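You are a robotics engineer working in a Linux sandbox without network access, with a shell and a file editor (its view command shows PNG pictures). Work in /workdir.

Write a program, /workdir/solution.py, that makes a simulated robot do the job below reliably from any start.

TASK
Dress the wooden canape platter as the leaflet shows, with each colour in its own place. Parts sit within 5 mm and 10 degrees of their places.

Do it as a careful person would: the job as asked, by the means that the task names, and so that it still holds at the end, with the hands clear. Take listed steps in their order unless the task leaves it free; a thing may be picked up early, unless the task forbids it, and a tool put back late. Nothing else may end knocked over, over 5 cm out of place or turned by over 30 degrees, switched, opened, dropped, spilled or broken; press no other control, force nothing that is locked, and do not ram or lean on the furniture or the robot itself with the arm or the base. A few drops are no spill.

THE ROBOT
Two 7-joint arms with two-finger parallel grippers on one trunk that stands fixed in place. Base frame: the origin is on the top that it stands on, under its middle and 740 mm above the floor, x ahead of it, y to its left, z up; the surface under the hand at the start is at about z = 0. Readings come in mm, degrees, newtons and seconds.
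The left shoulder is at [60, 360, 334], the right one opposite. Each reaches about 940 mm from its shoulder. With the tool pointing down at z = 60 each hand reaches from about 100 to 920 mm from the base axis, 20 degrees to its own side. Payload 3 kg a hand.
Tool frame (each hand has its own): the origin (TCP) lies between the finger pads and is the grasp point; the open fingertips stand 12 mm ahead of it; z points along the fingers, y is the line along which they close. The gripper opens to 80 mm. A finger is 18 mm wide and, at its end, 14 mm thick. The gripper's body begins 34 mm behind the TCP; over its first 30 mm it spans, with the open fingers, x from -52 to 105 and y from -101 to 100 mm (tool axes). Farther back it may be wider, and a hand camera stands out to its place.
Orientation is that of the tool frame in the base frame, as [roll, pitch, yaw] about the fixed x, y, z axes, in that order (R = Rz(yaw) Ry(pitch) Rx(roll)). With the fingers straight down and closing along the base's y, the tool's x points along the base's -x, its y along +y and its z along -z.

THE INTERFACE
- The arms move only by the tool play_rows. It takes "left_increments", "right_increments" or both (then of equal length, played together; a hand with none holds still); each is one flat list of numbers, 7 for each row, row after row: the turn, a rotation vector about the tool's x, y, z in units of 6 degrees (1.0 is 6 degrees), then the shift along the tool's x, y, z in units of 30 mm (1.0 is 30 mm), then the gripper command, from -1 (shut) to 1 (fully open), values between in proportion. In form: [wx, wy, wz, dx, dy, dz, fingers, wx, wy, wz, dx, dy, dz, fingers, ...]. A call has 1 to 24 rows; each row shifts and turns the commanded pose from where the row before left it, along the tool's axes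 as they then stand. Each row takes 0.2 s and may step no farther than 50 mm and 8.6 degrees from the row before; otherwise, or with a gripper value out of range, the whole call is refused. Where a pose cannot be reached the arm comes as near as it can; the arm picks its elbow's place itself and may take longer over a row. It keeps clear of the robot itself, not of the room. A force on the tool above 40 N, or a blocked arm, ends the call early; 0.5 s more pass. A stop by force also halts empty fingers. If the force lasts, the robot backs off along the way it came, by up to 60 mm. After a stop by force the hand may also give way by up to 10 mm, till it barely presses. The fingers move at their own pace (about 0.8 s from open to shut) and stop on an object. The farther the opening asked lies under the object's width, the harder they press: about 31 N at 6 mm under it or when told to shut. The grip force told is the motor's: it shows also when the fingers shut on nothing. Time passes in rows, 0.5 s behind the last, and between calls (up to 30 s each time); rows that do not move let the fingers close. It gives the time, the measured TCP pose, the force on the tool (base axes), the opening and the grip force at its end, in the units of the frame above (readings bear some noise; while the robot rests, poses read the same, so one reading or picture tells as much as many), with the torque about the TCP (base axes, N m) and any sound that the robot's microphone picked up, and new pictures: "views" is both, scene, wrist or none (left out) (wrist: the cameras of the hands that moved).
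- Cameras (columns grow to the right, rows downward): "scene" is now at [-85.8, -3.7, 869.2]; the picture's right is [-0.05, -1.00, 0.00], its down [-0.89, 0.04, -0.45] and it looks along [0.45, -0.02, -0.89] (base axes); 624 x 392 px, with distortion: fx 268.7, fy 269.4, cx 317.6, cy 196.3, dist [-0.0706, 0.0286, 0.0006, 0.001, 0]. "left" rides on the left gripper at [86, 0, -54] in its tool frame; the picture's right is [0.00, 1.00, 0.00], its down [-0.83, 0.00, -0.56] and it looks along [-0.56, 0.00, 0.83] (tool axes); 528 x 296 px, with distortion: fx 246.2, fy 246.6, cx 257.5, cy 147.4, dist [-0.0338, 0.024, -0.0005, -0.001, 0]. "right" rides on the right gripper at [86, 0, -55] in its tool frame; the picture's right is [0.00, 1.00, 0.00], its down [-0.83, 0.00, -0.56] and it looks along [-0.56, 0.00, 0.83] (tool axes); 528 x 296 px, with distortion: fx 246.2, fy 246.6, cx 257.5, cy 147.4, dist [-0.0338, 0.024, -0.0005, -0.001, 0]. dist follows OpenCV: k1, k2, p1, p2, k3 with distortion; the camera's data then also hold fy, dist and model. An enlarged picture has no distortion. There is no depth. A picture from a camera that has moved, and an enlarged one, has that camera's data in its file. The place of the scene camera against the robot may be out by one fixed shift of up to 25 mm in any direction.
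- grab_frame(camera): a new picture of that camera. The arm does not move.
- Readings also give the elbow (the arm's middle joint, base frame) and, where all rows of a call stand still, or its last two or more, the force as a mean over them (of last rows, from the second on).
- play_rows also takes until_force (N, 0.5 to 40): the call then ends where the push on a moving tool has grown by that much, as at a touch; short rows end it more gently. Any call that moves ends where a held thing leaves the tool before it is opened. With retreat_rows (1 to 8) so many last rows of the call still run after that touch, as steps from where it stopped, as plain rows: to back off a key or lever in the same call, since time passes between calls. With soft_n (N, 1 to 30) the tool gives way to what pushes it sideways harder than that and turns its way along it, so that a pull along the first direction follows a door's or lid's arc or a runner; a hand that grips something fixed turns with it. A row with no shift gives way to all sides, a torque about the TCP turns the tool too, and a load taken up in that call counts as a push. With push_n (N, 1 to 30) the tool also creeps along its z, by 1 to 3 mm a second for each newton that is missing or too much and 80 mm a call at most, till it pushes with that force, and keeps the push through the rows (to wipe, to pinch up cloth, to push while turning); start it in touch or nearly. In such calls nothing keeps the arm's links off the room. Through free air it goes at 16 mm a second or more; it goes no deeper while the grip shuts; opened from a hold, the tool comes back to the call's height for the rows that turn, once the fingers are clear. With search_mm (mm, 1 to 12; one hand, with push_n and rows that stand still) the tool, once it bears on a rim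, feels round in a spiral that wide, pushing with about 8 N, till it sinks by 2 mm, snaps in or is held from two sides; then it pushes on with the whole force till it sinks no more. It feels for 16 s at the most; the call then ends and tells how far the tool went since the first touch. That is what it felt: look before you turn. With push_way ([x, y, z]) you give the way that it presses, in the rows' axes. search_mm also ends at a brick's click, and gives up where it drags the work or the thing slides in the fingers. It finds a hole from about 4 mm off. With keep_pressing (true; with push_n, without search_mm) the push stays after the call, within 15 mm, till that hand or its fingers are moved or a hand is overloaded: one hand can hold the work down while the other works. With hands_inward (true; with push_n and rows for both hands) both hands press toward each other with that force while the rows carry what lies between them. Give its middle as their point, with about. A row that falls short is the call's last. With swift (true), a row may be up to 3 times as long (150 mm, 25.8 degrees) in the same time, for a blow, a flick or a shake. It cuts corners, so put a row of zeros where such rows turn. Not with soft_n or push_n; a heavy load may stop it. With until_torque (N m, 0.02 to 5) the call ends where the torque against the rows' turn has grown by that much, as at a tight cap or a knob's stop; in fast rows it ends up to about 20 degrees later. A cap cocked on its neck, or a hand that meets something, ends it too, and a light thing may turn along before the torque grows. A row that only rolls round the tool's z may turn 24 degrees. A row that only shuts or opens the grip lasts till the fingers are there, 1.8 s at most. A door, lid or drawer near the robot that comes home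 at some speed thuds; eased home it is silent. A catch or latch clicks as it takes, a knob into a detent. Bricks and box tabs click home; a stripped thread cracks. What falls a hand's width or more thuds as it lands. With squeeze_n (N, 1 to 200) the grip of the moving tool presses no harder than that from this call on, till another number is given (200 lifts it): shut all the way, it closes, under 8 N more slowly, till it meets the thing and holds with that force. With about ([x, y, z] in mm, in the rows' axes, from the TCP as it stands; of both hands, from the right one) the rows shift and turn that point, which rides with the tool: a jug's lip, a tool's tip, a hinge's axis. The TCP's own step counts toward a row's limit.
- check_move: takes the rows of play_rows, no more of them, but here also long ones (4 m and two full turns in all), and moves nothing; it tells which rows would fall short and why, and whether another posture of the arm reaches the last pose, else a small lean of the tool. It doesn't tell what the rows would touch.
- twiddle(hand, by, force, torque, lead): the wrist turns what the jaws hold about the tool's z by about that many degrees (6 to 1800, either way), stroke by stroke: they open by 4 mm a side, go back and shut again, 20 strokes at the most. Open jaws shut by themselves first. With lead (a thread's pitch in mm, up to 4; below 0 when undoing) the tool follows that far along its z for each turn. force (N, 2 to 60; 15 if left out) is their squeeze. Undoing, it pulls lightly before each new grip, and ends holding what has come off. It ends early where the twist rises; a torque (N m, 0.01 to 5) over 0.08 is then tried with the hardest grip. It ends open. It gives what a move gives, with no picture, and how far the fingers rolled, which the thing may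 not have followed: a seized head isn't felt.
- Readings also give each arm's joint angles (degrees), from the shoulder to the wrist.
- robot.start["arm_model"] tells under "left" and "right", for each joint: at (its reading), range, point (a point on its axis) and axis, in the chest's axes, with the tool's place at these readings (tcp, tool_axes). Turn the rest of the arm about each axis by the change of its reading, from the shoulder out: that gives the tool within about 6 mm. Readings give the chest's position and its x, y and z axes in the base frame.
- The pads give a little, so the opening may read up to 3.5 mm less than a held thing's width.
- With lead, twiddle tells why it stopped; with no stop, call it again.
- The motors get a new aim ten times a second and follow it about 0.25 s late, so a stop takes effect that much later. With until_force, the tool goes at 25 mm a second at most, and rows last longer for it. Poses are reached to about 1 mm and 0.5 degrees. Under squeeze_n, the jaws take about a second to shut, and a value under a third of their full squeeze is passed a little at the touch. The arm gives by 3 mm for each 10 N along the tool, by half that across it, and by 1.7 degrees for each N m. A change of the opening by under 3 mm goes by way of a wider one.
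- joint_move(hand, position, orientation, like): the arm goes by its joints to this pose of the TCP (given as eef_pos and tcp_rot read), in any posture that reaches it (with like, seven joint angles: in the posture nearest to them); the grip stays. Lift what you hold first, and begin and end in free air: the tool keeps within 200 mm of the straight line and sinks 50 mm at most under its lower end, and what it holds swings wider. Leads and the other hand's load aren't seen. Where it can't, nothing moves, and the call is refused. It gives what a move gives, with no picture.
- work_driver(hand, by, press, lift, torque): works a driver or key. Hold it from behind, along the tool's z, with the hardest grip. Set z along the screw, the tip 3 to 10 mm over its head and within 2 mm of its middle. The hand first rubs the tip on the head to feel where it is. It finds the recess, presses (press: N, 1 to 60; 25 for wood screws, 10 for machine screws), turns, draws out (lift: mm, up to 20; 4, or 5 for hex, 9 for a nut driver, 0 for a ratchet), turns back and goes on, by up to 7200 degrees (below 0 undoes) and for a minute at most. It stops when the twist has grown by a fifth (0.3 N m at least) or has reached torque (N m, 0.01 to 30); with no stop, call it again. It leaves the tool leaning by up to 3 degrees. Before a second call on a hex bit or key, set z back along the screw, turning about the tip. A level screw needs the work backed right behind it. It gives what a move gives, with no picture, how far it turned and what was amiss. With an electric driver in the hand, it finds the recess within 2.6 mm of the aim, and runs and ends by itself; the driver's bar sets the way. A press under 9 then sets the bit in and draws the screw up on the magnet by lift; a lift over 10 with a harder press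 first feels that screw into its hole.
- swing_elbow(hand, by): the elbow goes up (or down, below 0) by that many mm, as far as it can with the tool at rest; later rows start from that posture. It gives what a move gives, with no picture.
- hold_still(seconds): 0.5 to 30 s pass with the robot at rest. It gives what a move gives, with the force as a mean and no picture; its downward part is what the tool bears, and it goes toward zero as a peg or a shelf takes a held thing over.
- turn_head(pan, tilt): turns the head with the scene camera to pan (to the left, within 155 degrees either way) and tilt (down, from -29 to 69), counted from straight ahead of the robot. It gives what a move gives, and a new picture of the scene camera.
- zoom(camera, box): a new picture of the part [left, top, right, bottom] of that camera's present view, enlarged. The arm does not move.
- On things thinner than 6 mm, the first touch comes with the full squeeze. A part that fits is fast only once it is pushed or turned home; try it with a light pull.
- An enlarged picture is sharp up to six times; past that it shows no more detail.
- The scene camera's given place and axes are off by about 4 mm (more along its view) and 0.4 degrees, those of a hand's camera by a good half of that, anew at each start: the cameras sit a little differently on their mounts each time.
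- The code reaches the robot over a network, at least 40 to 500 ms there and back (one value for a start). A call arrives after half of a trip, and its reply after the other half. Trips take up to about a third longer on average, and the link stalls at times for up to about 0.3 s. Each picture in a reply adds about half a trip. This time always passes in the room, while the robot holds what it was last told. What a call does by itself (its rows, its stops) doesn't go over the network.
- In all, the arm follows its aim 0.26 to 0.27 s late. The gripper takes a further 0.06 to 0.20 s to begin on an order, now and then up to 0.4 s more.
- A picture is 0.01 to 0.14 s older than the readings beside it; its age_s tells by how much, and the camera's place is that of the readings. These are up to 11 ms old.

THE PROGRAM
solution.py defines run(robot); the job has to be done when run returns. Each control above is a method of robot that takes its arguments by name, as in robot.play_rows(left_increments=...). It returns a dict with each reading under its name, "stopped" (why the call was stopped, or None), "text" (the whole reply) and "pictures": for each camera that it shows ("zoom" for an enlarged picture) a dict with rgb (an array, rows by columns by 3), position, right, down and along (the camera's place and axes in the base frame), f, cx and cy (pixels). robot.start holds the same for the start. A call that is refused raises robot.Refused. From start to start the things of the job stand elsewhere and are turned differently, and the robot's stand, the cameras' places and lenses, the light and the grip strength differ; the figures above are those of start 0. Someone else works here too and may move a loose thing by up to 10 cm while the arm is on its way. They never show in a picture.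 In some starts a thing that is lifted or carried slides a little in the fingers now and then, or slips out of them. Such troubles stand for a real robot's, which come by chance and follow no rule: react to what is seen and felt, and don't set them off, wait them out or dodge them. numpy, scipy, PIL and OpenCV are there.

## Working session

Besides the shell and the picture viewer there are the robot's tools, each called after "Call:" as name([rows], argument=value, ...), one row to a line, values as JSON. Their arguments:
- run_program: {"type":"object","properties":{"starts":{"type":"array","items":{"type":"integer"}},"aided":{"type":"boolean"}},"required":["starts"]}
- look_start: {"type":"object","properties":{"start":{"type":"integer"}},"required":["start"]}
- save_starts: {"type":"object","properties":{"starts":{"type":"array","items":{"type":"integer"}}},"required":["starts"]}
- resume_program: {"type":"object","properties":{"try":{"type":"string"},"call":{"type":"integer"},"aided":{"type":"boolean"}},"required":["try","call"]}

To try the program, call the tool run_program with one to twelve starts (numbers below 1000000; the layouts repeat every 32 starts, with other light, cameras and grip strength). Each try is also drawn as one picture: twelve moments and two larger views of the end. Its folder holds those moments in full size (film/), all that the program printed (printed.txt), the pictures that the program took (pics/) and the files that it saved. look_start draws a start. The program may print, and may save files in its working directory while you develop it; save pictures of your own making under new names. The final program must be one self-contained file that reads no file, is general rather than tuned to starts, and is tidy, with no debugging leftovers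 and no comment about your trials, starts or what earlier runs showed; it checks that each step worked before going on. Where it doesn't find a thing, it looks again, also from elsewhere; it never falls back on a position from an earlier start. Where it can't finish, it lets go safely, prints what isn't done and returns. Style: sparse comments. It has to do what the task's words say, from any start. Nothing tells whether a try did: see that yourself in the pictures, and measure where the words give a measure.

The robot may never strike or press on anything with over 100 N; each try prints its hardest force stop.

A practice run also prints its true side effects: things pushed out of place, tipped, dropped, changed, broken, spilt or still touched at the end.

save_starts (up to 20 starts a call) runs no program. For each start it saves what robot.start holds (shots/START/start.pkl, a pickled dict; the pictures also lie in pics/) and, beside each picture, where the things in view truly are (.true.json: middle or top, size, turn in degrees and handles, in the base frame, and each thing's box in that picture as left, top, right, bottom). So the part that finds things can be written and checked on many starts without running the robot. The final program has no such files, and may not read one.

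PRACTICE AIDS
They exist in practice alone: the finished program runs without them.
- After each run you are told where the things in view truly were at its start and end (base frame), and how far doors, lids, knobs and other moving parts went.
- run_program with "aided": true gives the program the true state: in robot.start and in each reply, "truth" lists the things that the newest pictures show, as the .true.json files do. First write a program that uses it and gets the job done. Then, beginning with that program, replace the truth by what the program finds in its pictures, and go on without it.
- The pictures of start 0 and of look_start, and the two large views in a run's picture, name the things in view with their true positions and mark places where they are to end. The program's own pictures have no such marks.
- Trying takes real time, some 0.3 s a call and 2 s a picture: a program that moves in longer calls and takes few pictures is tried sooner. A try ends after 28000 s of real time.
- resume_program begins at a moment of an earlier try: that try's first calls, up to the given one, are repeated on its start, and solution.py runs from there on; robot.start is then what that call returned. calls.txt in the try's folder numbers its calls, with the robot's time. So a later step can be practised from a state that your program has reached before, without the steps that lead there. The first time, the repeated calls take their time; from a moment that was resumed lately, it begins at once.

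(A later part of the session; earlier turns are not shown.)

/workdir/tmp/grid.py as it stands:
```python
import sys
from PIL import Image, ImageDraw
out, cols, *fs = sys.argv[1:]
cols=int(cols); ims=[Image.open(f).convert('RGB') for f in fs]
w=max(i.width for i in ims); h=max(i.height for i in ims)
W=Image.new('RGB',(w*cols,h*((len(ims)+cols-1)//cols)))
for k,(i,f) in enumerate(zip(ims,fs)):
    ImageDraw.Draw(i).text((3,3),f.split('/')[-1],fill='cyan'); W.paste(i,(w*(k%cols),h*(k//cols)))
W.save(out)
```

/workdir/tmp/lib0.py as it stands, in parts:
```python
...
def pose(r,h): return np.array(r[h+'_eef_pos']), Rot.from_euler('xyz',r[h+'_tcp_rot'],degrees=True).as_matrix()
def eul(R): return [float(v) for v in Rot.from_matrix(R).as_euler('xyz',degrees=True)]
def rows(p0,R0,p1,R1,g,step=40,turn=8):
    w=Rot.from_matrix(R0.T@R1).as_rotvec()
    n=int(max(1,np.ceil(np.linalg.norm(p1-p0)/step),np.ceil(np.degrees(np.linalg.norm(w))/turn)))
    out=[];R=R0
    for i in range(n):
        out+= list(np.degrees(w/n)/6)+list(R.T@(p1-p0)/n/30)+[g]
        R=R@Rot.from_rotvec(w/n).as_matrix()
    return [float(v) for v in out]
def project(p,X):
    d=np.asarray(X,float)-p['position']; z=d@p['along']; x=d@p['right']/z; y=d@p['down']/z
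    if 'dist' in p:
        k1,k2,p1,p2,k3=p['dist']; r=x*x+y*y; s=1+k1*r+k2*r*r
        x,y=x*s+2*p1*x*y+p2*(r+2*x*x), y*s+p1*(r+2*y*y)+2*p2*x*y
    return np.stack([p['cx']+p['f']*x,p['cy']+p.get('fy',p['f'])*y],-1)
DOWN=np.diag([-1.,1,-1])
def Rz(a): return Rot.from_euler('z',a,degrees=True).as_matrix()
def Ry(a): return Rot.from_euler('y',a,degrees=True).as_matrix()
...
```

Call:
run_program(starts=[5])

```text
start 5: the program ran to its end; ended at 27 s after 18 calls; force stops 0; side effects: none; picture: runs/005_start5/film.png
truly, at the start (base frame, mm): canape platter middle [390.0, 0.0, 24.0], turned -90.0 degrees; tart shell middle [420.0, 404.0, 8.0], turned -97.0 degrees; beetroot cup middle [476.0, -292.0, 15.0], turned 133.0 degrees; mozzarella pearl middle [501.0, -21.0, 11.0], turned 80.0 degrees; salmon cone middle [506.0, 352.0, 11.0], turned -177.0 degrees; tart shell middle [153.0, 143.0, 8.0], turned -110.0 degrees; cucumber cup middle [194.0, -265.0, 11.0], turned 165.0 degrees; cherry tomato middle [172.0, -16.0, 11.0], turned -32.0 degrees; avocado cone middle [623.0, 268.0, 11.0], turned 147.0 degrees; tart shell middle [118.0, 252.0, 8.0], turned -96.0 degrees; beetroot cup middle [379.0, -420.0, 11.0], turned 134.0 degrees; mozzarella pearl middle [528.0, -66.0, 11.0], turned -18.0 degrees; avocado cone middle [537.0, 150.0, 11.0], turned -61.0 degrees; tart shell middle [271.0, 12.0, 8.0], turned 153.0 degrees; cucumber cup middle [525.0, 49.0, 11.0], turned 59.0 degrees; cherry tomato middle [249.0, -134.0, 11.0], turned 10.0 degrees
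truly, at the end (base frame, mm): canape platter middle [390.0, 0.0, 24.0], turned -90.0 degrees; tart shell middle [420.0, 404.0, 8.0], turned -97.0 degrees; beetroot cup middle [476.0, -292.0, 15.0], turned 133.0 degrees; mozzarella pearl middle [501.0, -21.0, 11.0], turned 80.0 degrees; salmon cone middle [506.0, 352.0, 11.0], turned -177.0 degrees; tart shell middle [153.0, 143.0, 8.0], turned -110.0 degrees; cucumber cup middle [194.0, -265.0, 11.0], turned 165.0 degrees; cherry tomato middle [172.0, -16.0, 11.0], turned -32.0 degrees; avocado cone middle [623.0, 268.0, 11.0], turned 147.0 degrees; tart shell middle [118.0, 252.0, 8.0], turned -96.0 degrees; beetroot cup middle [379.0, -420.0, 11.0], turned 134.0 degrees; mozzarella pearl middle [528.0, -66.0, 11.0], turned -18.0 degrees; avocado cone middle [537.0, 150.0, 11.0], turned -61.0 degrees; tart shell middle [271.0, 12.0, 8.0], turned 153.0 degrees; cucumber cup middle [525.0, 49.0, 11.0], turned 59.0 degrees; cherry tomato middle [249.0, -134.0, 11.0], turned 10.0 degrees
14.2] None 1.7 1.02
mv right [ 0.2 -1.1  2.2] [-0.  -0.1  0. ] [4.5, -11.5, 3.5, 113.8, 0.7, 77.6, 7.7] None 3.1 0.79
clock: 3.1
left_eef_pos: [561.0, 228.2, 449.3]
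left_tcp_rot: [-180.0, 0.0, -180.0]
left_ft_force: [-0.4, 0.6, 0.9]
left_wrist_torque: [0.01, -0.03, -0.01]
left_opening: 79.9
left_grasp_force: 0.0
left_joint angles: [9.8, -8.1, 4.6, 110.5, 0.6, 77.5, 14.2]
left_elbow: [91.0, 348.2, 658.5]
right_eef_pos: [553.7, -287.7, 452.2]
right_tcp_rot: [-180.0, 0.1, -180.0]
right_ft_force: [-0.5, 1.1, 0.0]
right_wrist_torque: [0.02, 0.0, 0.02]
right_opening: 80.2
right_grasp_force: 0.0
right_joint angles: [4.5, -11.5, 3.5, 113.8, 0.7, 77.6, 7.7]
right_elbow: [81.4, -352.4, 659.9]
right joints allow a turn about the tool's z of: [110.0, -220.0]
chest position: [0.0, -0.0, 333.9]
chest axes: [[1.0, 0.0, 0.0], [0.0, 1.0, 0.0], [0.0, 0.0, 1.0]]
head pan, tilt: [-0.3, 63.7]
mv right [ 0.5 -2.3 -2.4] [ 0.  -0.1 -0. ] [-3.3, -38.2, -9.0, 136.8, -5.5, 81.1, -9.5] None 5.3 0.91
mv left [-1.6  1.8 -0.5] [-0.  -0.2 -0. ] [13.7, -34.3, 8.8, 133.9, 4.9, 80.0, 20.2] None 7.1 1.56
jm left [ 0.   0.1 -0.4] [ 0.03  0.23 -0.2 ] [52.7, -28.3, -16.1, 160.4, 114.0, 58.3, -92.7] None 10.7 1.6
jm left [ 0.3  0.1 -0.2] [ 0.05 -0.16 -0.2 ] [20.6, -28.4, 14.2, 161.6, 118.3, 71.2, -177.1] None 14.9 1.31
jm left [-0.5  0.4 -0.1] [ 0.08 -0.03 -0.  ] [99.4, -50.5, -56.6, 157.2, 109.2, 27.2, -17.4] None 20.8 2.22
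jm left [-0.3  0.5 -0.3] [ 0.13  0.08 -0.2 ] [109.9, -64.4, -63.3, 154.8, 111.1, 12.8, 62.7] None 24.9 1.47
clock: 24.9
left_eef_pos: [329.7, 0.5, 379.7]
left_tcp_rot: [90.1, -40.2, 0.1]
left_ft_force: [0.5, -0.1, 0.6]
left_wrist_torque: [-0.03, -0.01, 0.0]
left_opening: 79.9
left_grasp_force: 0.1
left_joint angles: [109.9, -64.4, -63.3, 154.8, 111.1, 12.8, 62.7]
left_elbow: [222.4, 586.3, 504.6]
right_eef_pos: [400.9, -452.0, 447.7]
right_tcp_rot: [-180.0, 0.0, -180.0]
right_ft_force: [-0.3, -0.3, -0.3]
right_wrist_torque: [0.02, 0.03, -0.02]
right_opening: 80.2
right_grasp_force: 0.0
right_joint angles: [-3.3, -38.1, -8.9, 136.7, -5.6, 81.1, -9.5]
right_elbow: [-70.2, -368.7, 630.8]
chest position: [0.0, -0.0, 333.9]
chest axes: [[1.0, 0.0, 0.0], [0.0, 1.0, 0.0], [0.0, 0.0, 1.0]]
head pan, tilt: [-0.3, 63.7]
left hand would fall short: row 2, 3 (row 2: joint 7 at its end (1 is at the shoulder); short by 115.0 mm and 1.0 degrees; no clear posture reaches the last pose from here)
{'stopped': None, 'text': 'every row is in reach', 'every row is in reach': '', 'pictures': {}}
```

```bash
cd /workdir/runs/005_start5; python3 ../../tmp/grid.py ../../tmp/g.png 3 side.png back.png front.png side_f.png back_f.png front_f.png
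```

```text
(no output)
```

View /workdir/tmp/g.png

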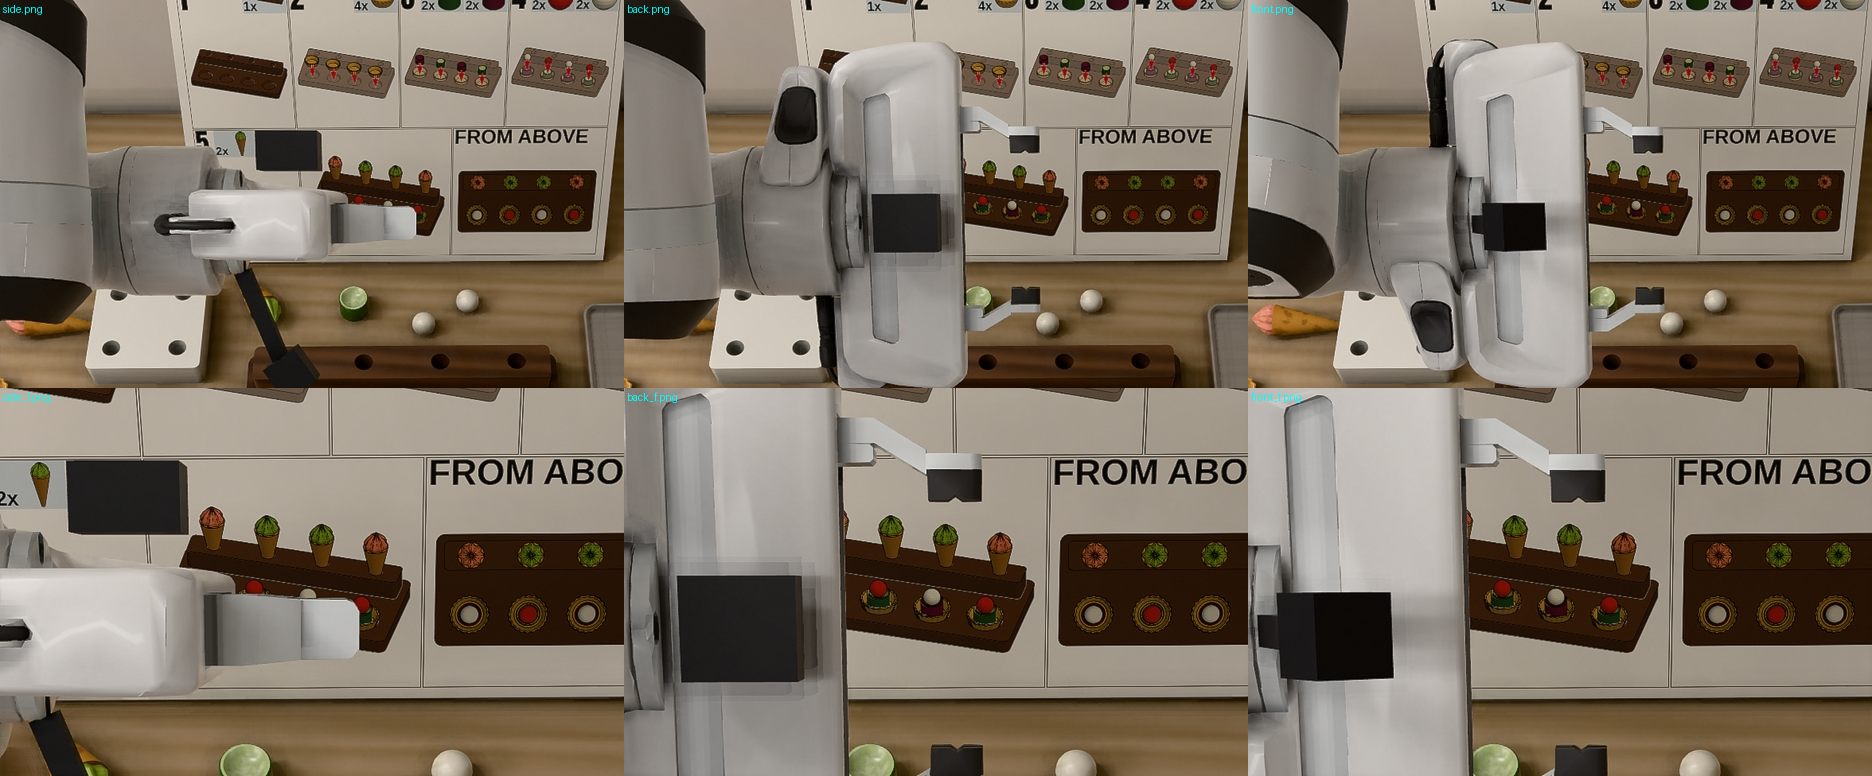

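```bash
cd /workdir; cat >> tmp/lib0.py <<'E'
class X:
    def __init__(s,robot): s.robot=robot; s.r=robot.start; s.out={}
    def mv(s,h,p,R,g=1,step=40,q=True,**k):
        p0,R0=pose(s.r,h); rw=rows(p0,R0,np.array(p,float),R,g,step)
        for i in range(0,len(rw),168):
            s.r=r=s.robot.play_rows(**{h+'_increments':rw[i:i+168]},**k)
        p1,R1=pose(r,h)
        if q: print('mv',h,np.round(p1-p,1),np.round(np.degrees(Rot.from_matrix(R.T@R1).as_rotvec()),2),r[h+'_joint angles'],r['stopped'],r['clock'])
    def jm(s,h,p,R,q=True,**k):
        try: s.r=r=s.robot.joint_move(hand=h,position=[float(v) for v in p],orientation=eul(R),**k)
        except s.robot.Refused as e: print('refused',e); return False
        p1,R1=pose(r,h)
        if q: print('jm',h,np.round(p1-p,1),np.round(np.degrees(Rot.from_matrix(R.T@R1).as_rotvec()),2),r[h+'_joint angles'],r['stopped'],r['clock'])
        return True
    def shot(s,name,cam,box=None):
        r=s.robot.grab_frame(camera=cam) if box is None else s.robot.zoom(camera=cam,box=[int(v) for v in box])
        p=r['pictures'][cam if box is None else 'zoom']
        s.out[name]=dict(pic=p,r={k:v for k,v in s.r.items() if k!='pictures'},truth=r.get('truth')); return p
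    def save(s): pickle.dump(s.out,open('out.pkl','wb'))
E
cat tmp/lib0.py > solution.py; cat >> solution.py <<'E'
def run(robot):
    x=X(robot)
    for h in('left','right'):
        p,R=pose(x.r,h); x.mv(h,[p[0],p[1],450],R,q=False)
    x.jm('left',[330,400,600],Ry(34)@DOWN); x.jm('right',[330,-400,600],Ry(34)@DOWN)
    x.shot('scene','scene'); x.shot('parkL','left'); x.shot('parkR','right')
    x.jm('left',[450,300,400],Rz(-90)@DOWN); x.shot('sideL','left')
    x.jm('left',[700,400,350],Rz(-90)@Ry(-20)@DOWN); x.shot('sideL2','left')
    x.jm('left',[400,100,300],Rz(-150)@Ry(-20)@DOWN); x.shot('back','left')
    x.jm('left',[400,250,300],Rz(60)@DOWN); x.shot('other','left')
    x.jm('left',[400,450,300],Rz(60)@DOWN); x.shot('other2','left')
    for i,(yaw,z,t) in enumerate([(0,200,20),(-90,200,20),(90,200,20),(0,120,0),(-90,120,0),(0,300,34)]):
        R=Rz(yaw)@Ry(t)@DOWN
        d=R@[-.56,0,.83]; c=np.array([390,0,20.])-d*(z/ -d[2]+50); p=c-R@[86,0,-54]
        if x.jm('left',p,R): x.shot('plat%d'%i,'left')
    x.jm('left',[350,100,200],DOWN)
    x.mv('left',[350,100,100],DOWN)
    for i in range(3): x.mv('left',[350,100,100],DOWN)
    for i in range(2):
        x.r=robot.play_rows(left_increments=[0,0,0,0,0,0,1]); print(x.r['left_eef_pos'])
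    x.mv('left',[300,200,100],DOWN)
    for i in range(2):
        x.r=robot.play_rows(left_increments=[0,0,0,0,0,0,1]); print(x.r['left_eef_pos'])
    x.mv('left',[300,200,200],DOWN)
    for i in range(2):
        x.r=robot.play_rows(left_increments=[0,0,0,0,0,0,1]); print(x.r['left_eef_pos'])
    x.mv('left',[300,200,100],DOWN,step=10)
    x.mv('left',[300,200,80],DOWN,step=2)
    x.mv('left',[301,201,80],DOWN,step=2)
    x.mv('left',[300,200,80],DOWN,step=2)
    x.save()
E
```

```text
(no output)
```

Call:
run_program(starts=[5], aided=true)

```text
start 5: the program ran to its end; ended at 70 s after 46 calls; force stops 0; side effects: none; picture: runs/006_start5/film.png
truly, at the start (base frame, mm): canape platter middle [390.0, 0.0, 24.0], turned -90.0 degrees; tart shell middle [420.0, 404.0, 8.0], turned -97.0 degrees; beetroot cup middle [476.0, -292.0, 15.0], turned 133.0 degrees; mozzarella pearl middle [501.0, -21.0, 11.0], turned 80.0 degrees; salmon cone middle [506.0, 352.0, 11.0], turned -177.0 degrees; tart shell middle [153.0, 143.0, 8.0], turned -110.0 degrees; cucumber cup middle [194.0, -265.0, 11.0], turned 165.0 degrees; cherry tomato middle [172.0, -16.0, 11.0], turned -32.0 degrees; avocado cone middle [623.0, 268.0, 11.0], turned 147.0 degrees; tart shell middle [118.0, 252.0, 8.0], turned -96.0 degrees; beetroot cup middle [379.0, -420.0, 11.0], turned 134.0 degrees; mozzarella pearl middle [528.0, -66.0, 11.0], turned -18.0 degrees; avocado cone middle [537.0, 150.0, 11.0], turned -61.0 degrees; tart shell middle [271.0, 12.0, 8.0], turned 153.0 degrees; cucumber cup middle [525.0, 49.0, 11.0], turned 59.0 degrees; cherry tomato middle [249.0, -134.0, 11.0], turned 10.0 degrees
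truly, at the end (base frame, mm): canape platter middle [390.0, 0.0, 24.0], turned -90.0 degrees; tart shell middle [420.0, 404.0, 8.0], turned -97.0 degrees; beetroot cup middle [476.0, -292.0, 15.0], turned 133.0 degrees; mozzarella pearl middle [501.0, -21.0, 11.0], turned 80.0 degrees; salmon cone middle [506.0, 352.0, 11.0], turned -177.0 degrees; tart shell middle [153.0, 143.0, 8.0], turned -110.0 degrees; cucumber cup middle [194.0, -265.0, 11.0], turned 165.0 degrees; cherry tomato middle [172.0, -16.0, 11.0], turned -32.0 degrees; avocado cone middle [623.0, 268.0, 11.0], turned 147.0 degrees; tart shell middle [118.0, 252.0, 8.0], turned -96.0 degrees; beetroot cup middle [379.0, -420.0, 11.0], turned 134.0 degrees; mozzarella pearl middle [528.0, -66.0, 11.0], turned -18.0 degrees; avocado cone middle [537.0, 150.0, 11.0], turned -61.0 degrees; tart shell middle [271.0, 12.0, 8.0], turned 153.0 degrees; cucumber cup middle [525.0, 49.0, 11.0], turned 59.0 degrees; cherry tomato middle [249.0, -134.0, 11.0], turned 10.0 degrees
jm left [-0.3  0.3  0. ] [ 0.21 -0.1  -0.17] [-17.2, -22.6, 8.6, 100.0, -3.2, 135.8, -11.6] None 5.5
jm right [-0.6  0.3  0. ] [-0.09 -0.3  -0.17] [-16.6, -22.7, 8.2, 100.0, -3.2, 135.7, -11.7] None 7.8
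jm left [0.1 0.2 0. ] [0.  0.2 0. ] [23.2, -30.2, -12.2, 137.8, -6.7, 72.0, -75.3] None 11.5
jm left [-0.5 -0.3 -1. ] [-0.06 -0.2   0.38] [-12.6, 17.5, 4.1, 93.4, 19.6, 73.2, -105.5] None 14.3
jm left [-0.3  0.2 -0.4] [ 0.07  0.1  -0.09] [23.8, -12.9, 6.6, 136.9, 20.1, 67.6, -129.5] None 17.1
jm left [-0.1 -0.2 -0.5] [ 0.1  0.1 -0.1] [-48.2, -62.8, 57.7, 150.7, 49.8, 80.4, 36.7] None 22.4
jm left [ 0.1  0.2 -0.2] [ 0.2  0.3 -0. ] [-58.1, -43.4, 41.0, 154.1, 30.1, 64.9, 20.3] None 24.3
jm left [ 0.1 -0.3 -0.4] [ 0.07  0.   -0.19] [1.8, 12.4, 42.1, 128.0, 6.6, 57.3, 40.2] None 27.4
jm left [ 0.2  0.1 -0.3] [ 0.03  0.2  -0.09] [31.5, 10.6, 20.3, 126.4, -18.2, 61.2, -26.6] None 30.4
jm left [ 0.2  0.2 -0.5] [ 0.13  0.1  -0.09] [-45.1, -49.4, 88.1, 141.4, 83.7, 62.1, 79.7] None 34.3
jm left [-0.5  0.4 -0.5] [ 0.  -0.1  0.2] [40.8, 9.0, 8.4, 143.0, -2.8, 28.1, 51.4] None 38.2
jm left [-0.3 -0.3 -0.2] [ 0.1 -0.1  0.2] [-19.0, 19.7, 61.1, 141.4, -32.5, 33.1, -21.6] None 41.3
jm left [ 0.1 -0.6 -0.2] [ 0.09 -0.1   0.17] [27.7, 14.3, 9.7, 107.3, 17.6, 86.5, 32.0] None 44.1
jm left [-0.1 -0.5  0.2] [ 0.1 -0.  -0. ] [33.2, -14.5, 9.2, 156.6, 3.9, 37.7, 39.1] None 46.9
mv left [ 0.4  2.1 -0.5] [ 0.   0.2 -0. ] [31.4, 3.4, 9.9, 158.2, -1.5, 18.6, 42.6] None 48.4
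mv left [-0.6 -0.5 -0.4] [ 0.1 -0.4 -0.2] [31.7, 3.4, 9.8, 158.3, -2.5, 18.1, 44.1] None 49.4
mv left [-0.7 -0.5  0.4] [-0.   0.2  0.4] [31.5, 3.3, 10.1, 158.1, -1.3, 18.8, 42.4] None 50.4
mv left [0.3 0.9 0.4] [ 0.1  0.2 -0.1] [31.4, 3.3, 9.9, 158.0, -1.3, 18.8, 42.7] None 51.4
[350.3, 100.8, 100.4]
[350.3, 100.8, 100.4]
mv left [-0.5 -1.1 -1.3] [-0.  -0.1 -0.1] [-9.1, -13.2, 55.6, 173.7, 38.7, 17.5, 8.5] None 56.1
[299.5, 198.6, 98.8]
[299.4, 198.6, 98.7]
mv left [-0.4 -1.   1.2] [-0.  -0.1 -0.1] [0.2, -43.8, 42.8, 171.7, 37.7, 50.0, 7.7] None 59.5
[299.8, 198.9, 201.5]
[299.8, 199.0, 201.5]
mv left [ 2.2 -0.6  0.9] [-0.1  0.  -0.1] [-10.5, -14.1, 56.7, 173.3, 39.3, 18.7, 7.7] None 64.5
mv left [-0.7  1.6 -0.9] [-0.1  0.  -0.1] [-24.3, -6.4, 68.8, 173.7, 34.3, 10.5, 10.6] None 67.5
mv left [-0.1  0.6 -0.1] [-0.1 -0.   0.4] [-24.0, -6.6, 68.3, 173.5, 34.4, 10.8, 9.9] None 68.7
mv left [ 1.   0.6 -0.1] [ 0.5 -0.  -0.1] [-23.3, -6.3, 67.7, 173.5, 35.6, 10.5, 9.3] None 69.7
```

```bash
cd /workdir; cat > tmp/show.py <<'E'
import sys,pickle
from PIL import Image, ImageDraw
f,cols,sc,*names=sys.argv[1:]
d=pickle.load(open(f,'rb')); cols=int(cols); sc=float(sc); names=names or list(d)
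ims=[Image.fromarray(d[n]['pic']['rgb']) for n in names]
ims=[i.resize((int(i.width*sc),int(i.height*sc)),Image.BICUBIC) for i in ims]
w=max(i.width for i in ims); h=max(i.height for i in ims)
W=Image.new('RGB',(w*cols,h*((len(ims)+cols-1)//cols)))
for k,(i,n) in enumerate(zip(ims,names)):
    ImageDraw.Draw(i).text((3,3),n,fill='cyan'); W.paste(i,(w*(k%cols),h*(k//cols)))
W.save('tmp/g.png')
E
python3 tmp/show.py runs/006_start5/out.pkl 3 1 scene parkL parkR sideL sideL2 back other other2 plat0
```

```text
(no output)
```

View /workdir/tmp/g.png

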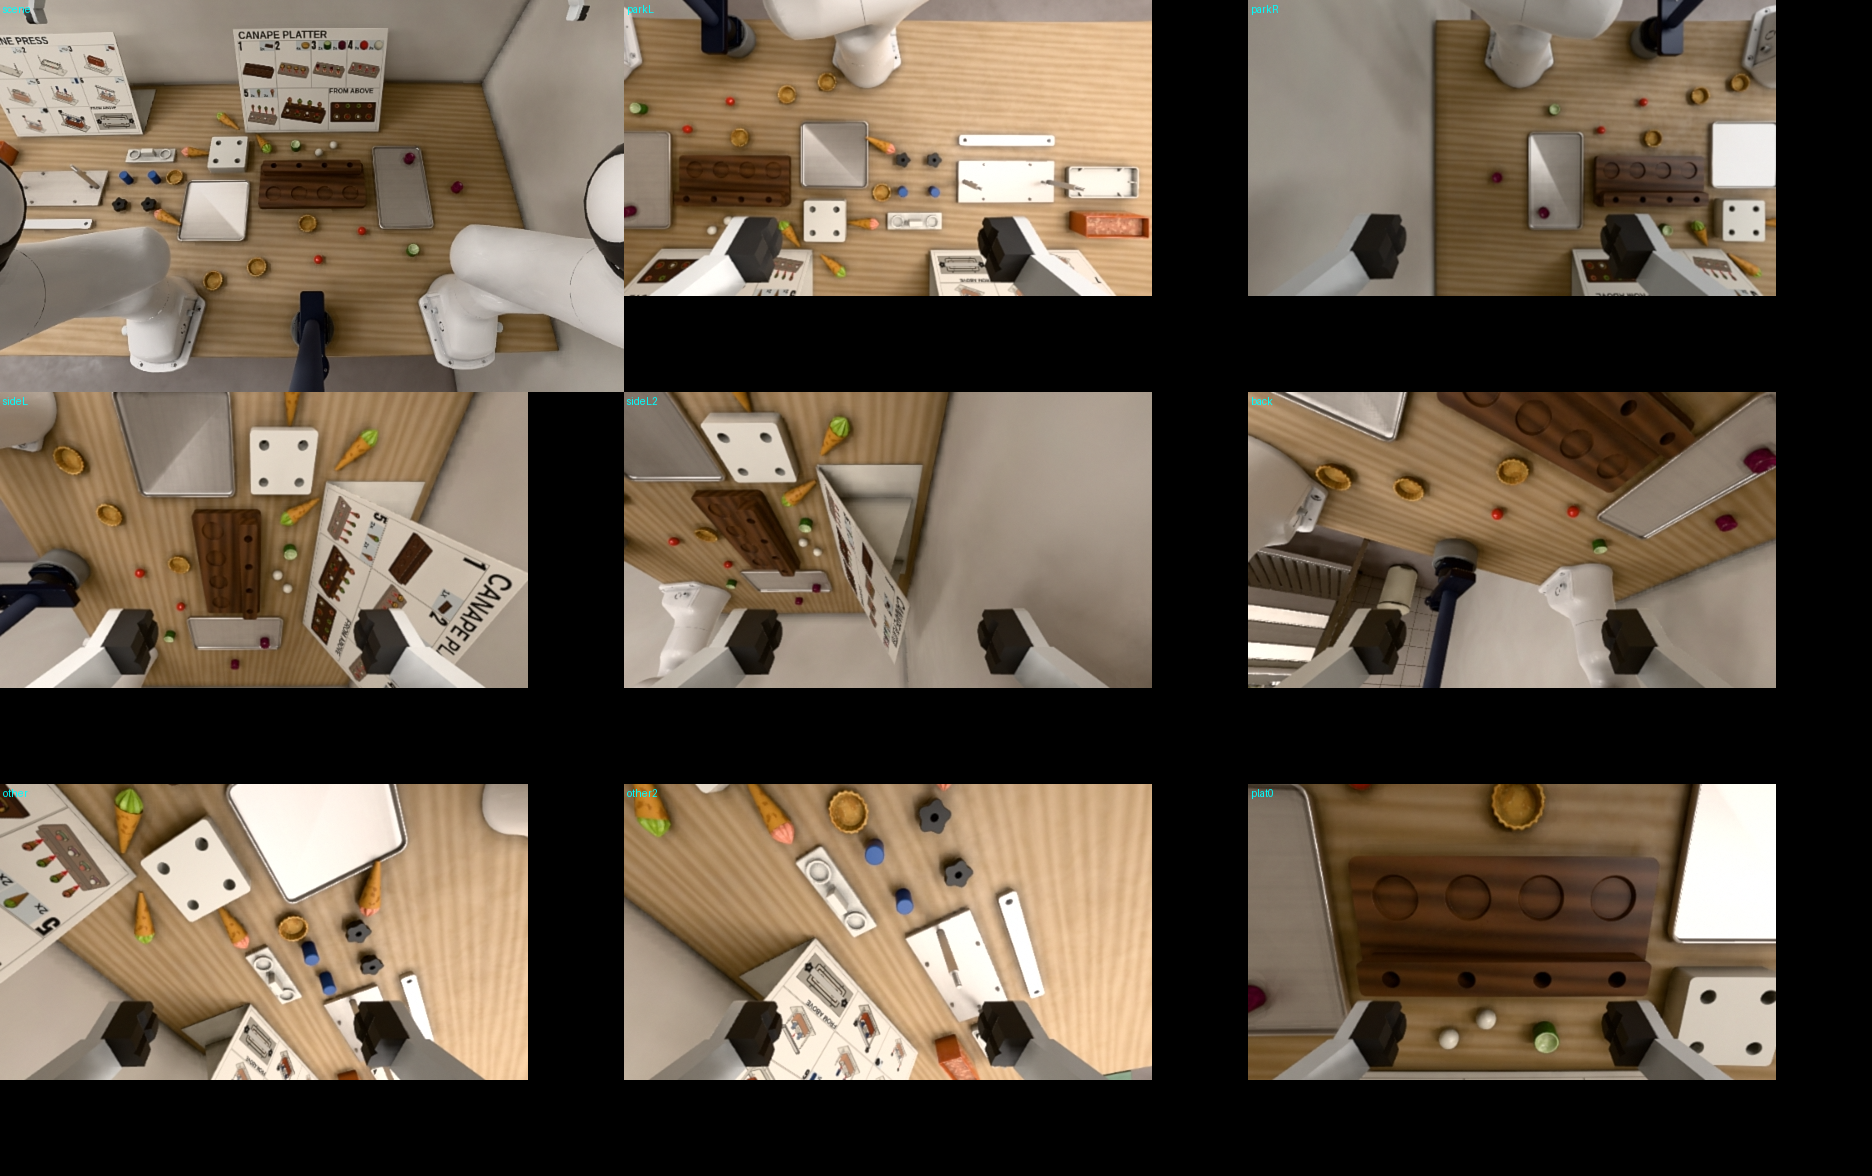

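```bash
cd /workdir; cat >> tmp/lib0.py <<'E'
import cv2
def ray(p,uv):
    uv=np.asarray(uv,float); x=(uv[...,0]-p['cx'])/p['f']; y=(uv[...,1]-p['cy'])/p.get('fy',p['f'])
    if 'dist' in p:
        k1,k2,p1,p2,k3=p['dist']; x0,y0=x,y
        for _ in range(10):
            r=x*x+y*y; s=1+k1*r+k2*r*r
            x,y=(x0-2*p1*x*y-p2*(r+2*x*x))/s,(y0-p1*(r+2*y*y)-2*p2*x*y)/s
    return p['along']+x[...,None]*p['right']+y[...,None]*p['down']
def onz(p,uv,z=0):
    d=ray(p,uv); return p['position']+d*((z-p['position'][2])/d[...,2])[...,None]
def tri(*obs):
    A=np.zeros((3,3)); b=np.zeros(3)
    for p,uv in obs:
        d=ray(p,uv); d/=np.linalg.norm(d); M=np.eye(3)-np.outer(d,d); A+=M; b+=M@p['position']
    return np.linalg.solve(A,b)
def ortho(p,x0,x1,y0,y1,z,s):
    xs=np.arange(x1,x0,-s); ys=np.arange(y1,y0,-s)
    G=np.stack([*np.meshgrid(xs,ys,indexing='ij'),np.full((len(xs),len(ys)),z)],-1)
    uv=project(p,G).astype(np.float32)
    return cv2.remap(p['rgb'],uv[...,0],uv[...,1],cv2.INTER_CUBIC)
E
cat > tmp/t.py <<'E'
from lib0 import *
d=pickle.load(open('../runs/006_start5/out.pkl','rb')); P={k:v['pic'] for k,v in d.items()}
np.set_printoptions(precision=1,suppress=True)
print('leaf bottom', onz(P['scene'],[[245,131],[379,131]]), onz(P['sideL'],[[327,90],[303,233],[424,90]]), onz(P['sideL2'],[[193,73],[298,73],[325,0]]))
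print('leaf TL',tri((P['scene'],[234,29]),(P['sideL'],[528,192])), 'TR',tri((P['scene'],[388,29]),(P['sideL2'],[270,270])))
print('table',onz(P['scene'],[[482,83],[558,350],[200,85]]), onz(P['parkR'],[[188,22],[186,290]]))
print('leaf2',onz(P['scene'],[[142,134],[155,90]]),onz(P['other2'],[[192,155],[117,190]]))
print('spring top',tri((P['other'],[312,173]),(P['other2'],[251,70])),tri((P['other'],[329,204]),(P['other2'],[281,122])))
print('knob top',tri((P['other'],[359,149]),(P['other2'],[310,34])))
print('post top',tri((P['scene'],[72,167]),(P['other2'],[334,200])), 'foot',onz(P['other2'],[317,148],8))
print('pole box',tri((P['scene'],[312,292]),(P['parkR'],[422,52])),tri((P['scene'],[312,292]),(P['parkL'],[89,52])), 'disk',onz(P['parkL'],[[115,56],[130,35],[105,12]]),onz(P['parkR'],[[405,56],[383,35]]),onz(P['sideL'],[[90,178],[60,157]]))
print('pole',tri((P['sideL'],[2,222]),(P['parkL'],[80,0])))
print('base',onz(P['scene'],[[205,298],[186,370],[130,360],[420,296],[440,368],[495,360]]), onz(P['parkR'],[[240,68],[303,68],[243,35]]))
a=ortho(P['plat0'],290,490,-170,170,18,.4); b=ortho(P['plat0'],290,490,-170,170,48,.4)
c=ortho(P['plat5'],290,490,-170,170,18,.4); e=ortho(P['plat1'],290,490,-170,170,48,.4)
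W=np.vstack([np.hstack([a,b]),np.hstack([c,e])]); W=np.clip(W*1.6,0,255).astype(np.uint8)
for i in range(0,W.shape[0],50): W[i,::4]=(0,255,255)
for j in range(0,850,50): W[::4,j+25]=(0,255,255); W[::4,j+875]=(0,255,255)
Image.fromarray(W).save('g.png')
E
cd tmp; python3 t.py
```

```text
leaf bottom [[ 575.9  226.6    0. ]
 [ 573.2 -198.2    0. ]] [[ 584.4  213.1    0. ]
 [ 583.1 -222.3    0. ]
 [ 774.4  213.7    0. ]] [[581.4 215.5   0. ]
 [772.9 214.    0. ]
 [795.6 339.3   0. ]]
leaf TL [707.2 218.1 278.6] TR [ 726.3 -196.6  258. ]
table [[ 782.9 -580.2    0. ]
 [ -69.  -576.9    0. ]
 [ 775.9  403.3    0. ]] [[ -59.4 -594.4    0. ]
 [ 699.6 -601.3    0. ]]
leaf2 [[569.7 559.9  -0. ]
 [757.  558.8  -0. ]] [[586.  540.7   0. ]
 [769.6 533.7   0. ]]
spring top [411.8 455.7  34.1] [413.6 544.4  31.7]
knob top [326.8 456.6  23.3]
post top [394.4 677.7  87.7] foot [387. 632.   8.]
pole box [58.3 10.5 89.8] [ 61.3   6.2 114.3] disk [[ 34.2  -4.4   0. ]
 [-25.3  38.1   0. ]
 [-90.4 -33.2   0. ]] [[ 34.1  21.4   0. ]
 [-25.1 -41.7   0. ]] [[ 39.  -10.5  -0. ]
 [ -6.   53.3   0. ]]
pole [-36.5   5.3 146.7]
base [[  61.1  282.1    0. ]
 [-103.4  305.9    0. ]
 [ -84.   443.6    0. ]
 [  63.8 -258.6    0. ]
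 [-101.3 -284.5    0. ]
 [ -87.2 -418.1    0. ]] [[  70.7 -447.6    0. ]
 [  70.1 -270.     0. ]
 [ -22.6 -439.2    0. ]]
```

View /workdir/tmp/g.png

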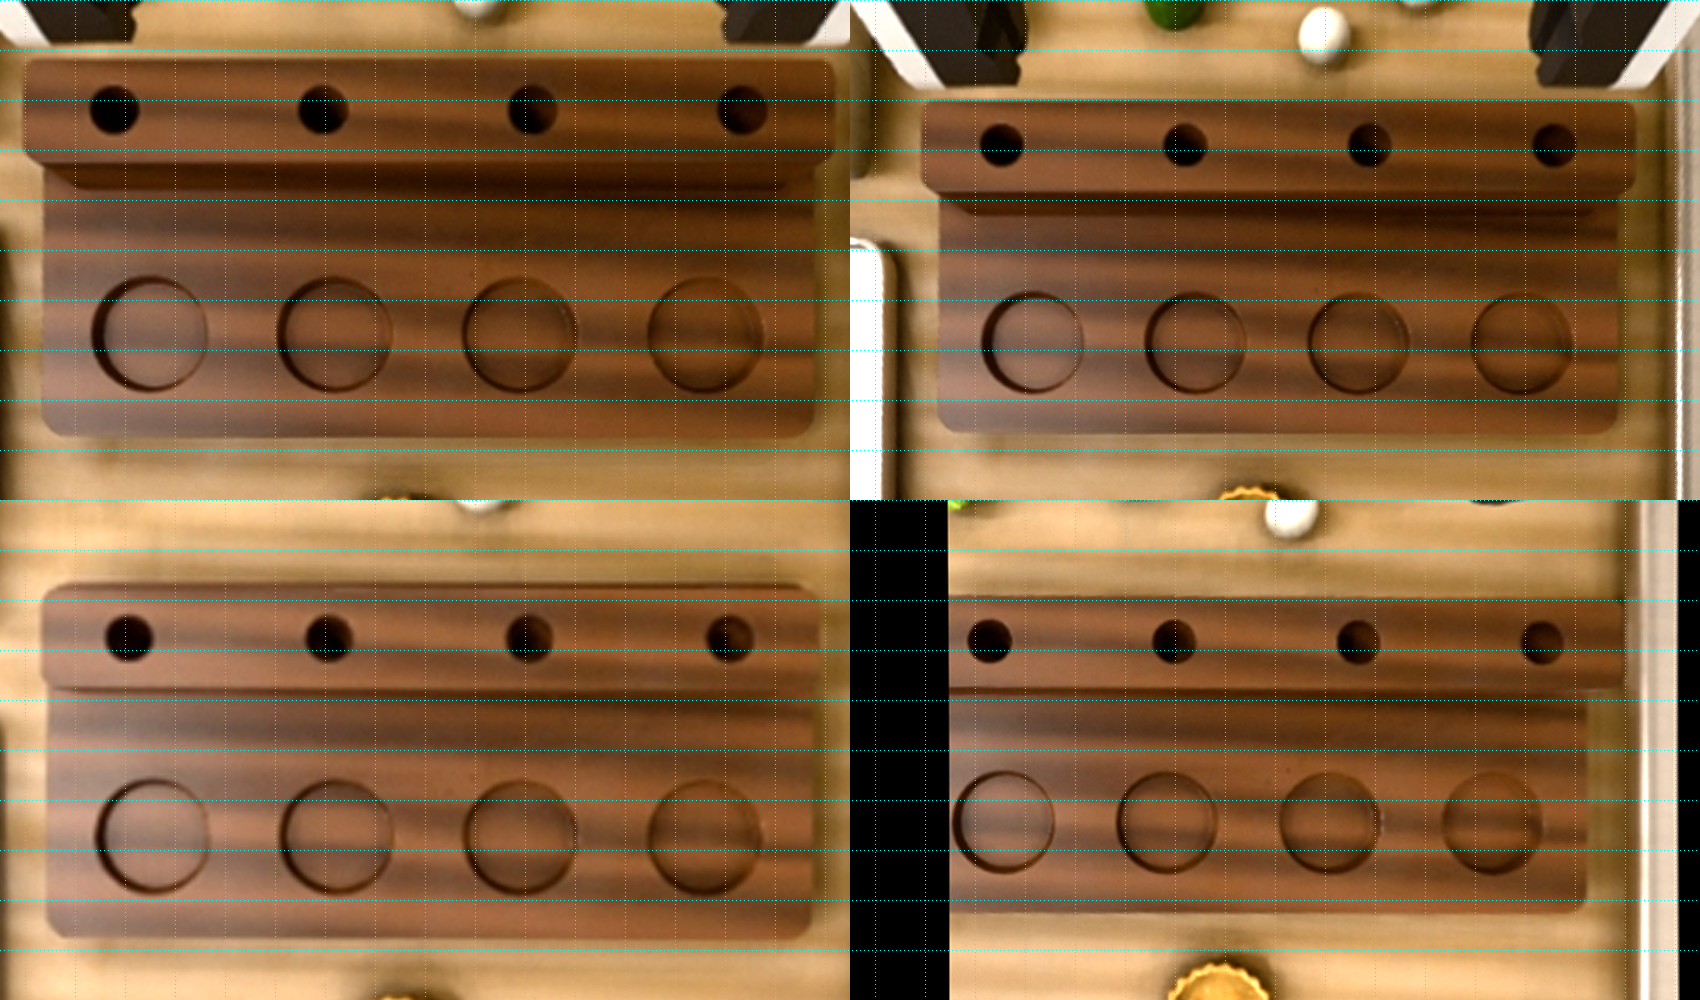

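```bash
cd /workdir/tmp; cat > t.py <<'E'
from lib0 import *
from scipy.optimize import least_squares
from scipy.ndimage import map_coordinates, gaussian_filter1d
import sys
d=pickle.load(open(sys.argv[1],'rb')); P=[d[k] for k in d if k.startswith('plat')]
np.set_printoptions(precision=2,suppress=True)
def corr(p,c):
    M=np.stack([p['right'],p['down'],p['along']],1); q=dict(p)
    q['position']=p['position']+M@c[:3]; M=M@Rot.from_rotvec(np.radians(c[3:])).as_matrix()
    q['right'],q['down'],q['along']=M.T; return q
th=np.linspace(0,2*np.pi,32,endpoint=False); C=np.stack([np.cos(th),np.sin(th),0*th],1)
names='hp hx hr rp rx rr zb x0 x1 ry'.split()
g0=np.array([73,48,8.5,73,-30,22.5,22,30,66,143.])
def model(g):
    hp,hx,hr,rp,rx,rr,zb,x0,x1,ry=g; X=[];N=[];T=[]
    for k in (-1.5,-.5,.5,1.5):
        X.append([390+hx,k*hp,48]+hr*C); N.append(C); T+=[0]*32
        X.append([390+rx,k*rp,zb]+rr*C); N.append(C); T+=[1]*32
    s=np.linspace(-1,1,20); o=s*0
    for x,z,n,t in ((320,zb,-1,2),(390+x1,48,1,3),(390+x0,48,-1,4)):
        X.append(np.stack([o+x,s*130,o+z],1)); N.append(np.stack([o+n,o,o],1)); T+=[t]*20
    for sg in (-1,1):
        X.append(np.stack([370+s*35,o+sg*150,o+zb],1)); N.append(np.stack([o,o+sg,o],1)); T+=[2]*20
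        X.append(np.stack([438+s*10,o+sg*ry,o+48],1)); N.append(np.stack([o,o+sg,o],1)); T+=[3]*20
    return np.vstack(X),np.vstack(N),np.array(T)
x=np.r_[np.zeros(6),g0]
for srch in (7,5,3,2,2):
    obs=[]
    X,N,T=model(x[6:])
    for e in P:
        p=corr(e['pic'],x[:6]); G=np.log(e['pic']['rgb'].astype(float).mean(2)+15)
        uv=project(p,X); n=project(p,X+N*.5)-uv; tt=project(p,X+np.cross(N,[0,0,1]))-uv
        m=np.stack([tt[:,1],-tt[:,0]],1); m*=np.sign((m*n).sum(1))[:,None]/np.linalg.norm(m,axis=1)[:,None]
        s=np.arange(-srch-1,srch+1.01,.25); Q=uv[:,None]+s[None,:,None]*m[:,None]
        pr=map_coordinates(G,[Q[...,1],Q[...,0]],order=3,mode='nearest'); gr=gaussian_filter1d(pr,2.5,axis=1,order=1)
        k=gr[:,4:-4].argmax(1)+4; a=gr[np.arange(len(k)),k]
        away=((X-p['position'])*N).sum(1)/np.linalg.norm(X-p['position'],axis=1)
        ok=(uv[:,0]>5)&(uv[:,0]<522)&(uv[:,1]>5)&(uv[:,1]<212)&(a>.01)&(k>4)&(k<len(s)-5)
        ok&=np.where((T==2)|(T==3),away>0.02,True)&(T!=4)&np.where(T==1,away>.15,True)
        obs.append((e['pic'],ok,(uv+s[k][:,None]*m)[ok],m[ok]))
    def res(x):
        X,_,_=model(x[6:]); return np.concatenate([((project(corr(p,x[:6]),X[ok])-q)*m).sum(1) for p,ok,q,m in obs]+[(x[6:]-g0)*.01])
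    x=least_squares(res,x,loss='cauchy',f_scale=.4).x; r=res(x)
    print(x[:6],dict(zip(names,x[6:].round(2).tolist())),np.median(abs(r)),len(r))
for p,ok,q,m in obs:
    X,_,T=model(x[6:]); r=((project(corr(p,x[:6]),X[ok])-q)*m).sum(1); h=T[ok]==0
    print(np.linalg.lstsq(np.c_[m[h],np.ones(h.sum())],r[h],rcond=None)[0])
E
python3 t.py ../runs/006_start5/out.pkl
```

```text
[-0.29  2.3   6.18 -0.19  0.28 -0.11] {'hp': 72.02, 'hx': 43.55, 'hr': 7.26, 'rp': 71.72, 'rx': -30.04, 'rr': 22.51, 'zb': 19.95, 'x0': 30.0, 'x1': 61.08, 'ry': 139.62} 0.5219853143947022 1120
[ 0.25  2.34  6.64 -0.16  0.18 -0.04] {'hp': 71.87, 'hx': 43.64, 'hr': 8.22, 'rp': 71.69, 'rx': -30.25, 'rr': 22.74, 'zb': 19.75, 'x0': 30.0, 'x1': 61.39, 'ry': 139.35} 0.36169699710807296 1207
[ 0.27  2.37  6.51 -0.17  0.18 -0.03] {'hp': 71.92, 'hx': 43.66, 'hr': 8.24, 'rp': 71.77, 'rx': -30.26, 'rr': 22.68, 'zb': 19.85, 'x0': 30.0, 'x1': 61.38, 'ry': 139.43} 0.3114626176747034 1162
[ 0.33  2.34  6.4  -0.18  0.17 -0.04] {'hp': 71.95, 'hx': 43.7, 'hr': 8.23, 'rp': 71.81, 'rx': -30.27, 'rr': 22.64, 'zb': 19.91, 'x0': 30.0, 'x1': 61.42, 'ry': 139.49} 0.27309764052769775 1151
[ 0.33  2.29  6.41 -0.18  0.17 -0.04] {'hp': 71.95, 'hx': 43.69, 'hr': 8.23, 'rp': 71.73, 'rx': -30.26, 'rr': 22.71, 'zb': 19.83, 'x0': 30.0, 'x1': 61.44, 'ry': 139.5} 0.27438036143031763 1152
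[-0.16 -0.31 -0.03]
[ 0.43  0.64 -0.15]
[ 0.05 -1.18 -0.06]
[-0.65 -0.26 -0.04]
[ 0.24  0.68 -0.32]
[0.09 0.18 0.12]
```

```bash
cd /workdir; cat tmp/lib0.py > solution.py; cat >> solution.py <<'E'
def run(robot):
    x=X(robot)
    for h in('left','right'):
        p,R=pose(x.r,h); x.mv(h,[p[0],p[1],450],R,q=False)
    x.jm('left',[330,400,600],Ry(34)@DOWN,q=False)
    def close(name,h,P,yaw,w=30,el=True):
        R=Rz(yaw)@DOWN; P=np.array(P,float)
        for tag,off,z in (('s',-130,75),('t',65,110)):
            x.jm(h,[*(P[:2]+(Rz(yaw)@[off,0,0])[:2]),z+80],R,q=False)
            x.mv(h,[*(P[:2]+(Rz(yaw)@[off,0,0])[:2]),z],R,q=False)
            p=x.shot(name+tag+'0',h); u,v=project(p,P); W=w*(1.5 if tag=='t' else 1)
            x.shot(name+tag,h,[u-W*1.5,max(0,v-W*.85),u+W*1.5,v+W*.85])
        x.mv(h,[*P[:2],200],R,q=False)
    close('tart','right',[271,12,8],60,40)
    close('beet','right',[379,-420,11],-45)
    close('tom','right',[249,-134,11],90)
    def near(P):
        r=robot.grab_frame(camera='scene')
        T=r['truth']; T=T['things'] if isinstance(T,dict) else T
        print([ (t['name'],t['centre'],t['tilt'],t['foot_top_z']) for t in T if np.hypot(*(np.array(t['centre'])[:2]-P[:2]))<20])
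    def hold(g,n=1,**k):
        x.r=robot.play_rows(right_increments=[0,0,0,0,0,0,g]*n,**k); print('grip',x.r['right_opening'],x.r['right_grasp_force'],x.r['right_ft_force'],x.r['clock'])
    def pp(name,P,z,w,Q,zq,yaw,yq):
        R=Rz(yaw)@DOWN; g=(w+12)/40-1; h='right'
        x.jm(h,[*P,130],R,q=False); hold(g)
        x.mv(h,[*P,z+25],R,g,q=False); x.mv(h,[*P,z],R,g,step=5,until_force=5)
        hold(-1,2,squeeze_n=10); x.shot(name+'g',h)
        x.mv(h,[*P,130],R,-1,q=False); hold(-1); R=Rz(yq)@DOWN
        x.jm(h,[*Q,130],R,q=False); hold(-1); x.shot(name+'h',h)
        x.mv(h,[*Q,zq+10],R,-1,q=False);x.mv(h,[*Q,zq+10],R,-1,q=False); x.mv(h,[*Q,zq-10],R,-1,step=1,until_force=3); print(x.r['right_eef_pos'],x.r['right_ft_force'],x.r['text'][:0])
        hold(g,2); x.mv(h,[*Q,130],R,g,q=False); x.shot(name+'p',h)
        x.jm(h,[330,-400,300],DOWN,q=False); near(np.array(Q))
    pp('tart',[271,12],17,50,[360,-108],34,90,30)
    pp('cup',[194,-265],20,29,[360,-108],40,60,30)
    pp('tom',[249,-134],16,23,[360,-108],55,60,30)
    x.jm('right',[330,-400,600],Ry(34)@DOWN,q=False)
    close('cone','left',[623,268,11],57,45)
    x.save()
E
```

```text
(no output)
```

Call:
run_program(starts=[5], aided=true)

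```text
start 5: the program crashed; ended at 11 s after 7 calls; force stops 0; side effects: none; picture: runs/007_start5/film.png
truly, at the start (base frame, mm): canape platter middle [390.0, 0.0, 24.0], turned -90.0 degrees; tart shell middle [420.0, 404.0, 8.0], turned -97.0 degrees; beetroot cup middle [476.0, -292.0, 15.0], turned 133.0 degrees; mozzarella pearl middle [501.0, -21.0, 11.0], turned 80.0 degrees; salmon cone middle [506.0, 352.0, 11.0], turned -177.0 degrees; tart shell middle [153.0, 143.0, 8.0], turned -110.0 degrees; cucumber cup middle [194.0, -265.0, 11.0], turned 165.0 degrees; cherry tomato middle [172.0, -16.0, 11.0], turned -32.0 degrees; avocado cone middle [623.0, 268.0, 11.0], turned 147.0 degrees; tart shell middle [118.0, 252.0, 8.0], turned -96.0 degrees; beetroot cup middle [379.0, -420.0, 11.0], turned 134.0 degrees; mozzarella pearl middle [528.0, -66.0, 11.0], turned -18.0 degrees; avocado cone middle [537.0, 150.0, 11.0], turned -61.0 degrees; tart shell middle [271.0, 12.0, 8.0], turned 153.0 degrees; cucumber cup middle [525.0, 49.0, 11.0], turned 59.0 degrees; cherry tomato middle [249.0, -134.0, 11.0], turned 10.0 degrees
truly, at the end (base frame, mm): canape platter middle [390.0, 0.0, 24.0], turned -90.0 degrees; tart shell middle [420.0, 404.0, 8.0], turned -97.0 degrees; beetroot cup middle [476.0, -292.0, 15.0], turned 133.0 degrees; mozzarella pearl middle [501.0, -21.0, 11.0], turned 80.0 degrees; salmon cone middle [506.0, 352.0, 11.0], turned -177.0 degrees; tart shell middle [153.0, 143.0, 8.0], turned -110.0 degrees; cucumber cup middle [194.0, -265.0, 11.0], turned 165.0 degrees; cherry tomato middle [172.0, -16.0, 11.0], turned -32.0 degrees; avocado cone middle [623.0, 268.0, 11.0], turned 147.0 degrees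; tart shell middle [118.0, 252.0, 8.0], turned -96.0 degrees; beetroot cup middle [379.0, -420.0, 11.0], turned 134.0 degrees; mozzarella pearl middle [528.0, -66.0, 11.0], turned -18.0 degrees; avocado cone middle [537.0, 150.0, 11.0], turned -61.0 degrees; tart shell middle [271.0, 12.0, 8.0], turned 153.0 degrees; cucumber cup middle [525.0, 49.0, 11.0], turned 59.0 degrees; cherry tomato middle [249.0, -134.0, 11.0], turned 10.0 degrees
Traceback (most recent call last):
  File "solution.py", line 77, in run
    close('tart','right',[271,12,8],60,40)
    ~~~~~^^^^^^^^^^^^^^^^^^^^^^^^^^^^^^^^^
  File "solution.py", line 75, in close
    x.shot(name+tag,h,[u-W*1.5,max(0,v-W*.85),u+W*1.5,v+W*.85])
    ~~~~~~^^^^^^^^^^^^^^^^^^^^^^^^^^^^^^^^^^^^^^^^^^^^^^^^^^^^^
  File "solution.py", line 39, in shot
    r=s.robot.grab_frame(camera=cam) if box is None else s.robot.zoom(camera=cam,box=[int(v) for v in box])
                                                         ~~~~~~~~~~~~^^^^^^^^^^^^^^^^^^^^^^^^^^^^^^^^^^^^^^
Refused: 303 is not a number from 0 to 296
```

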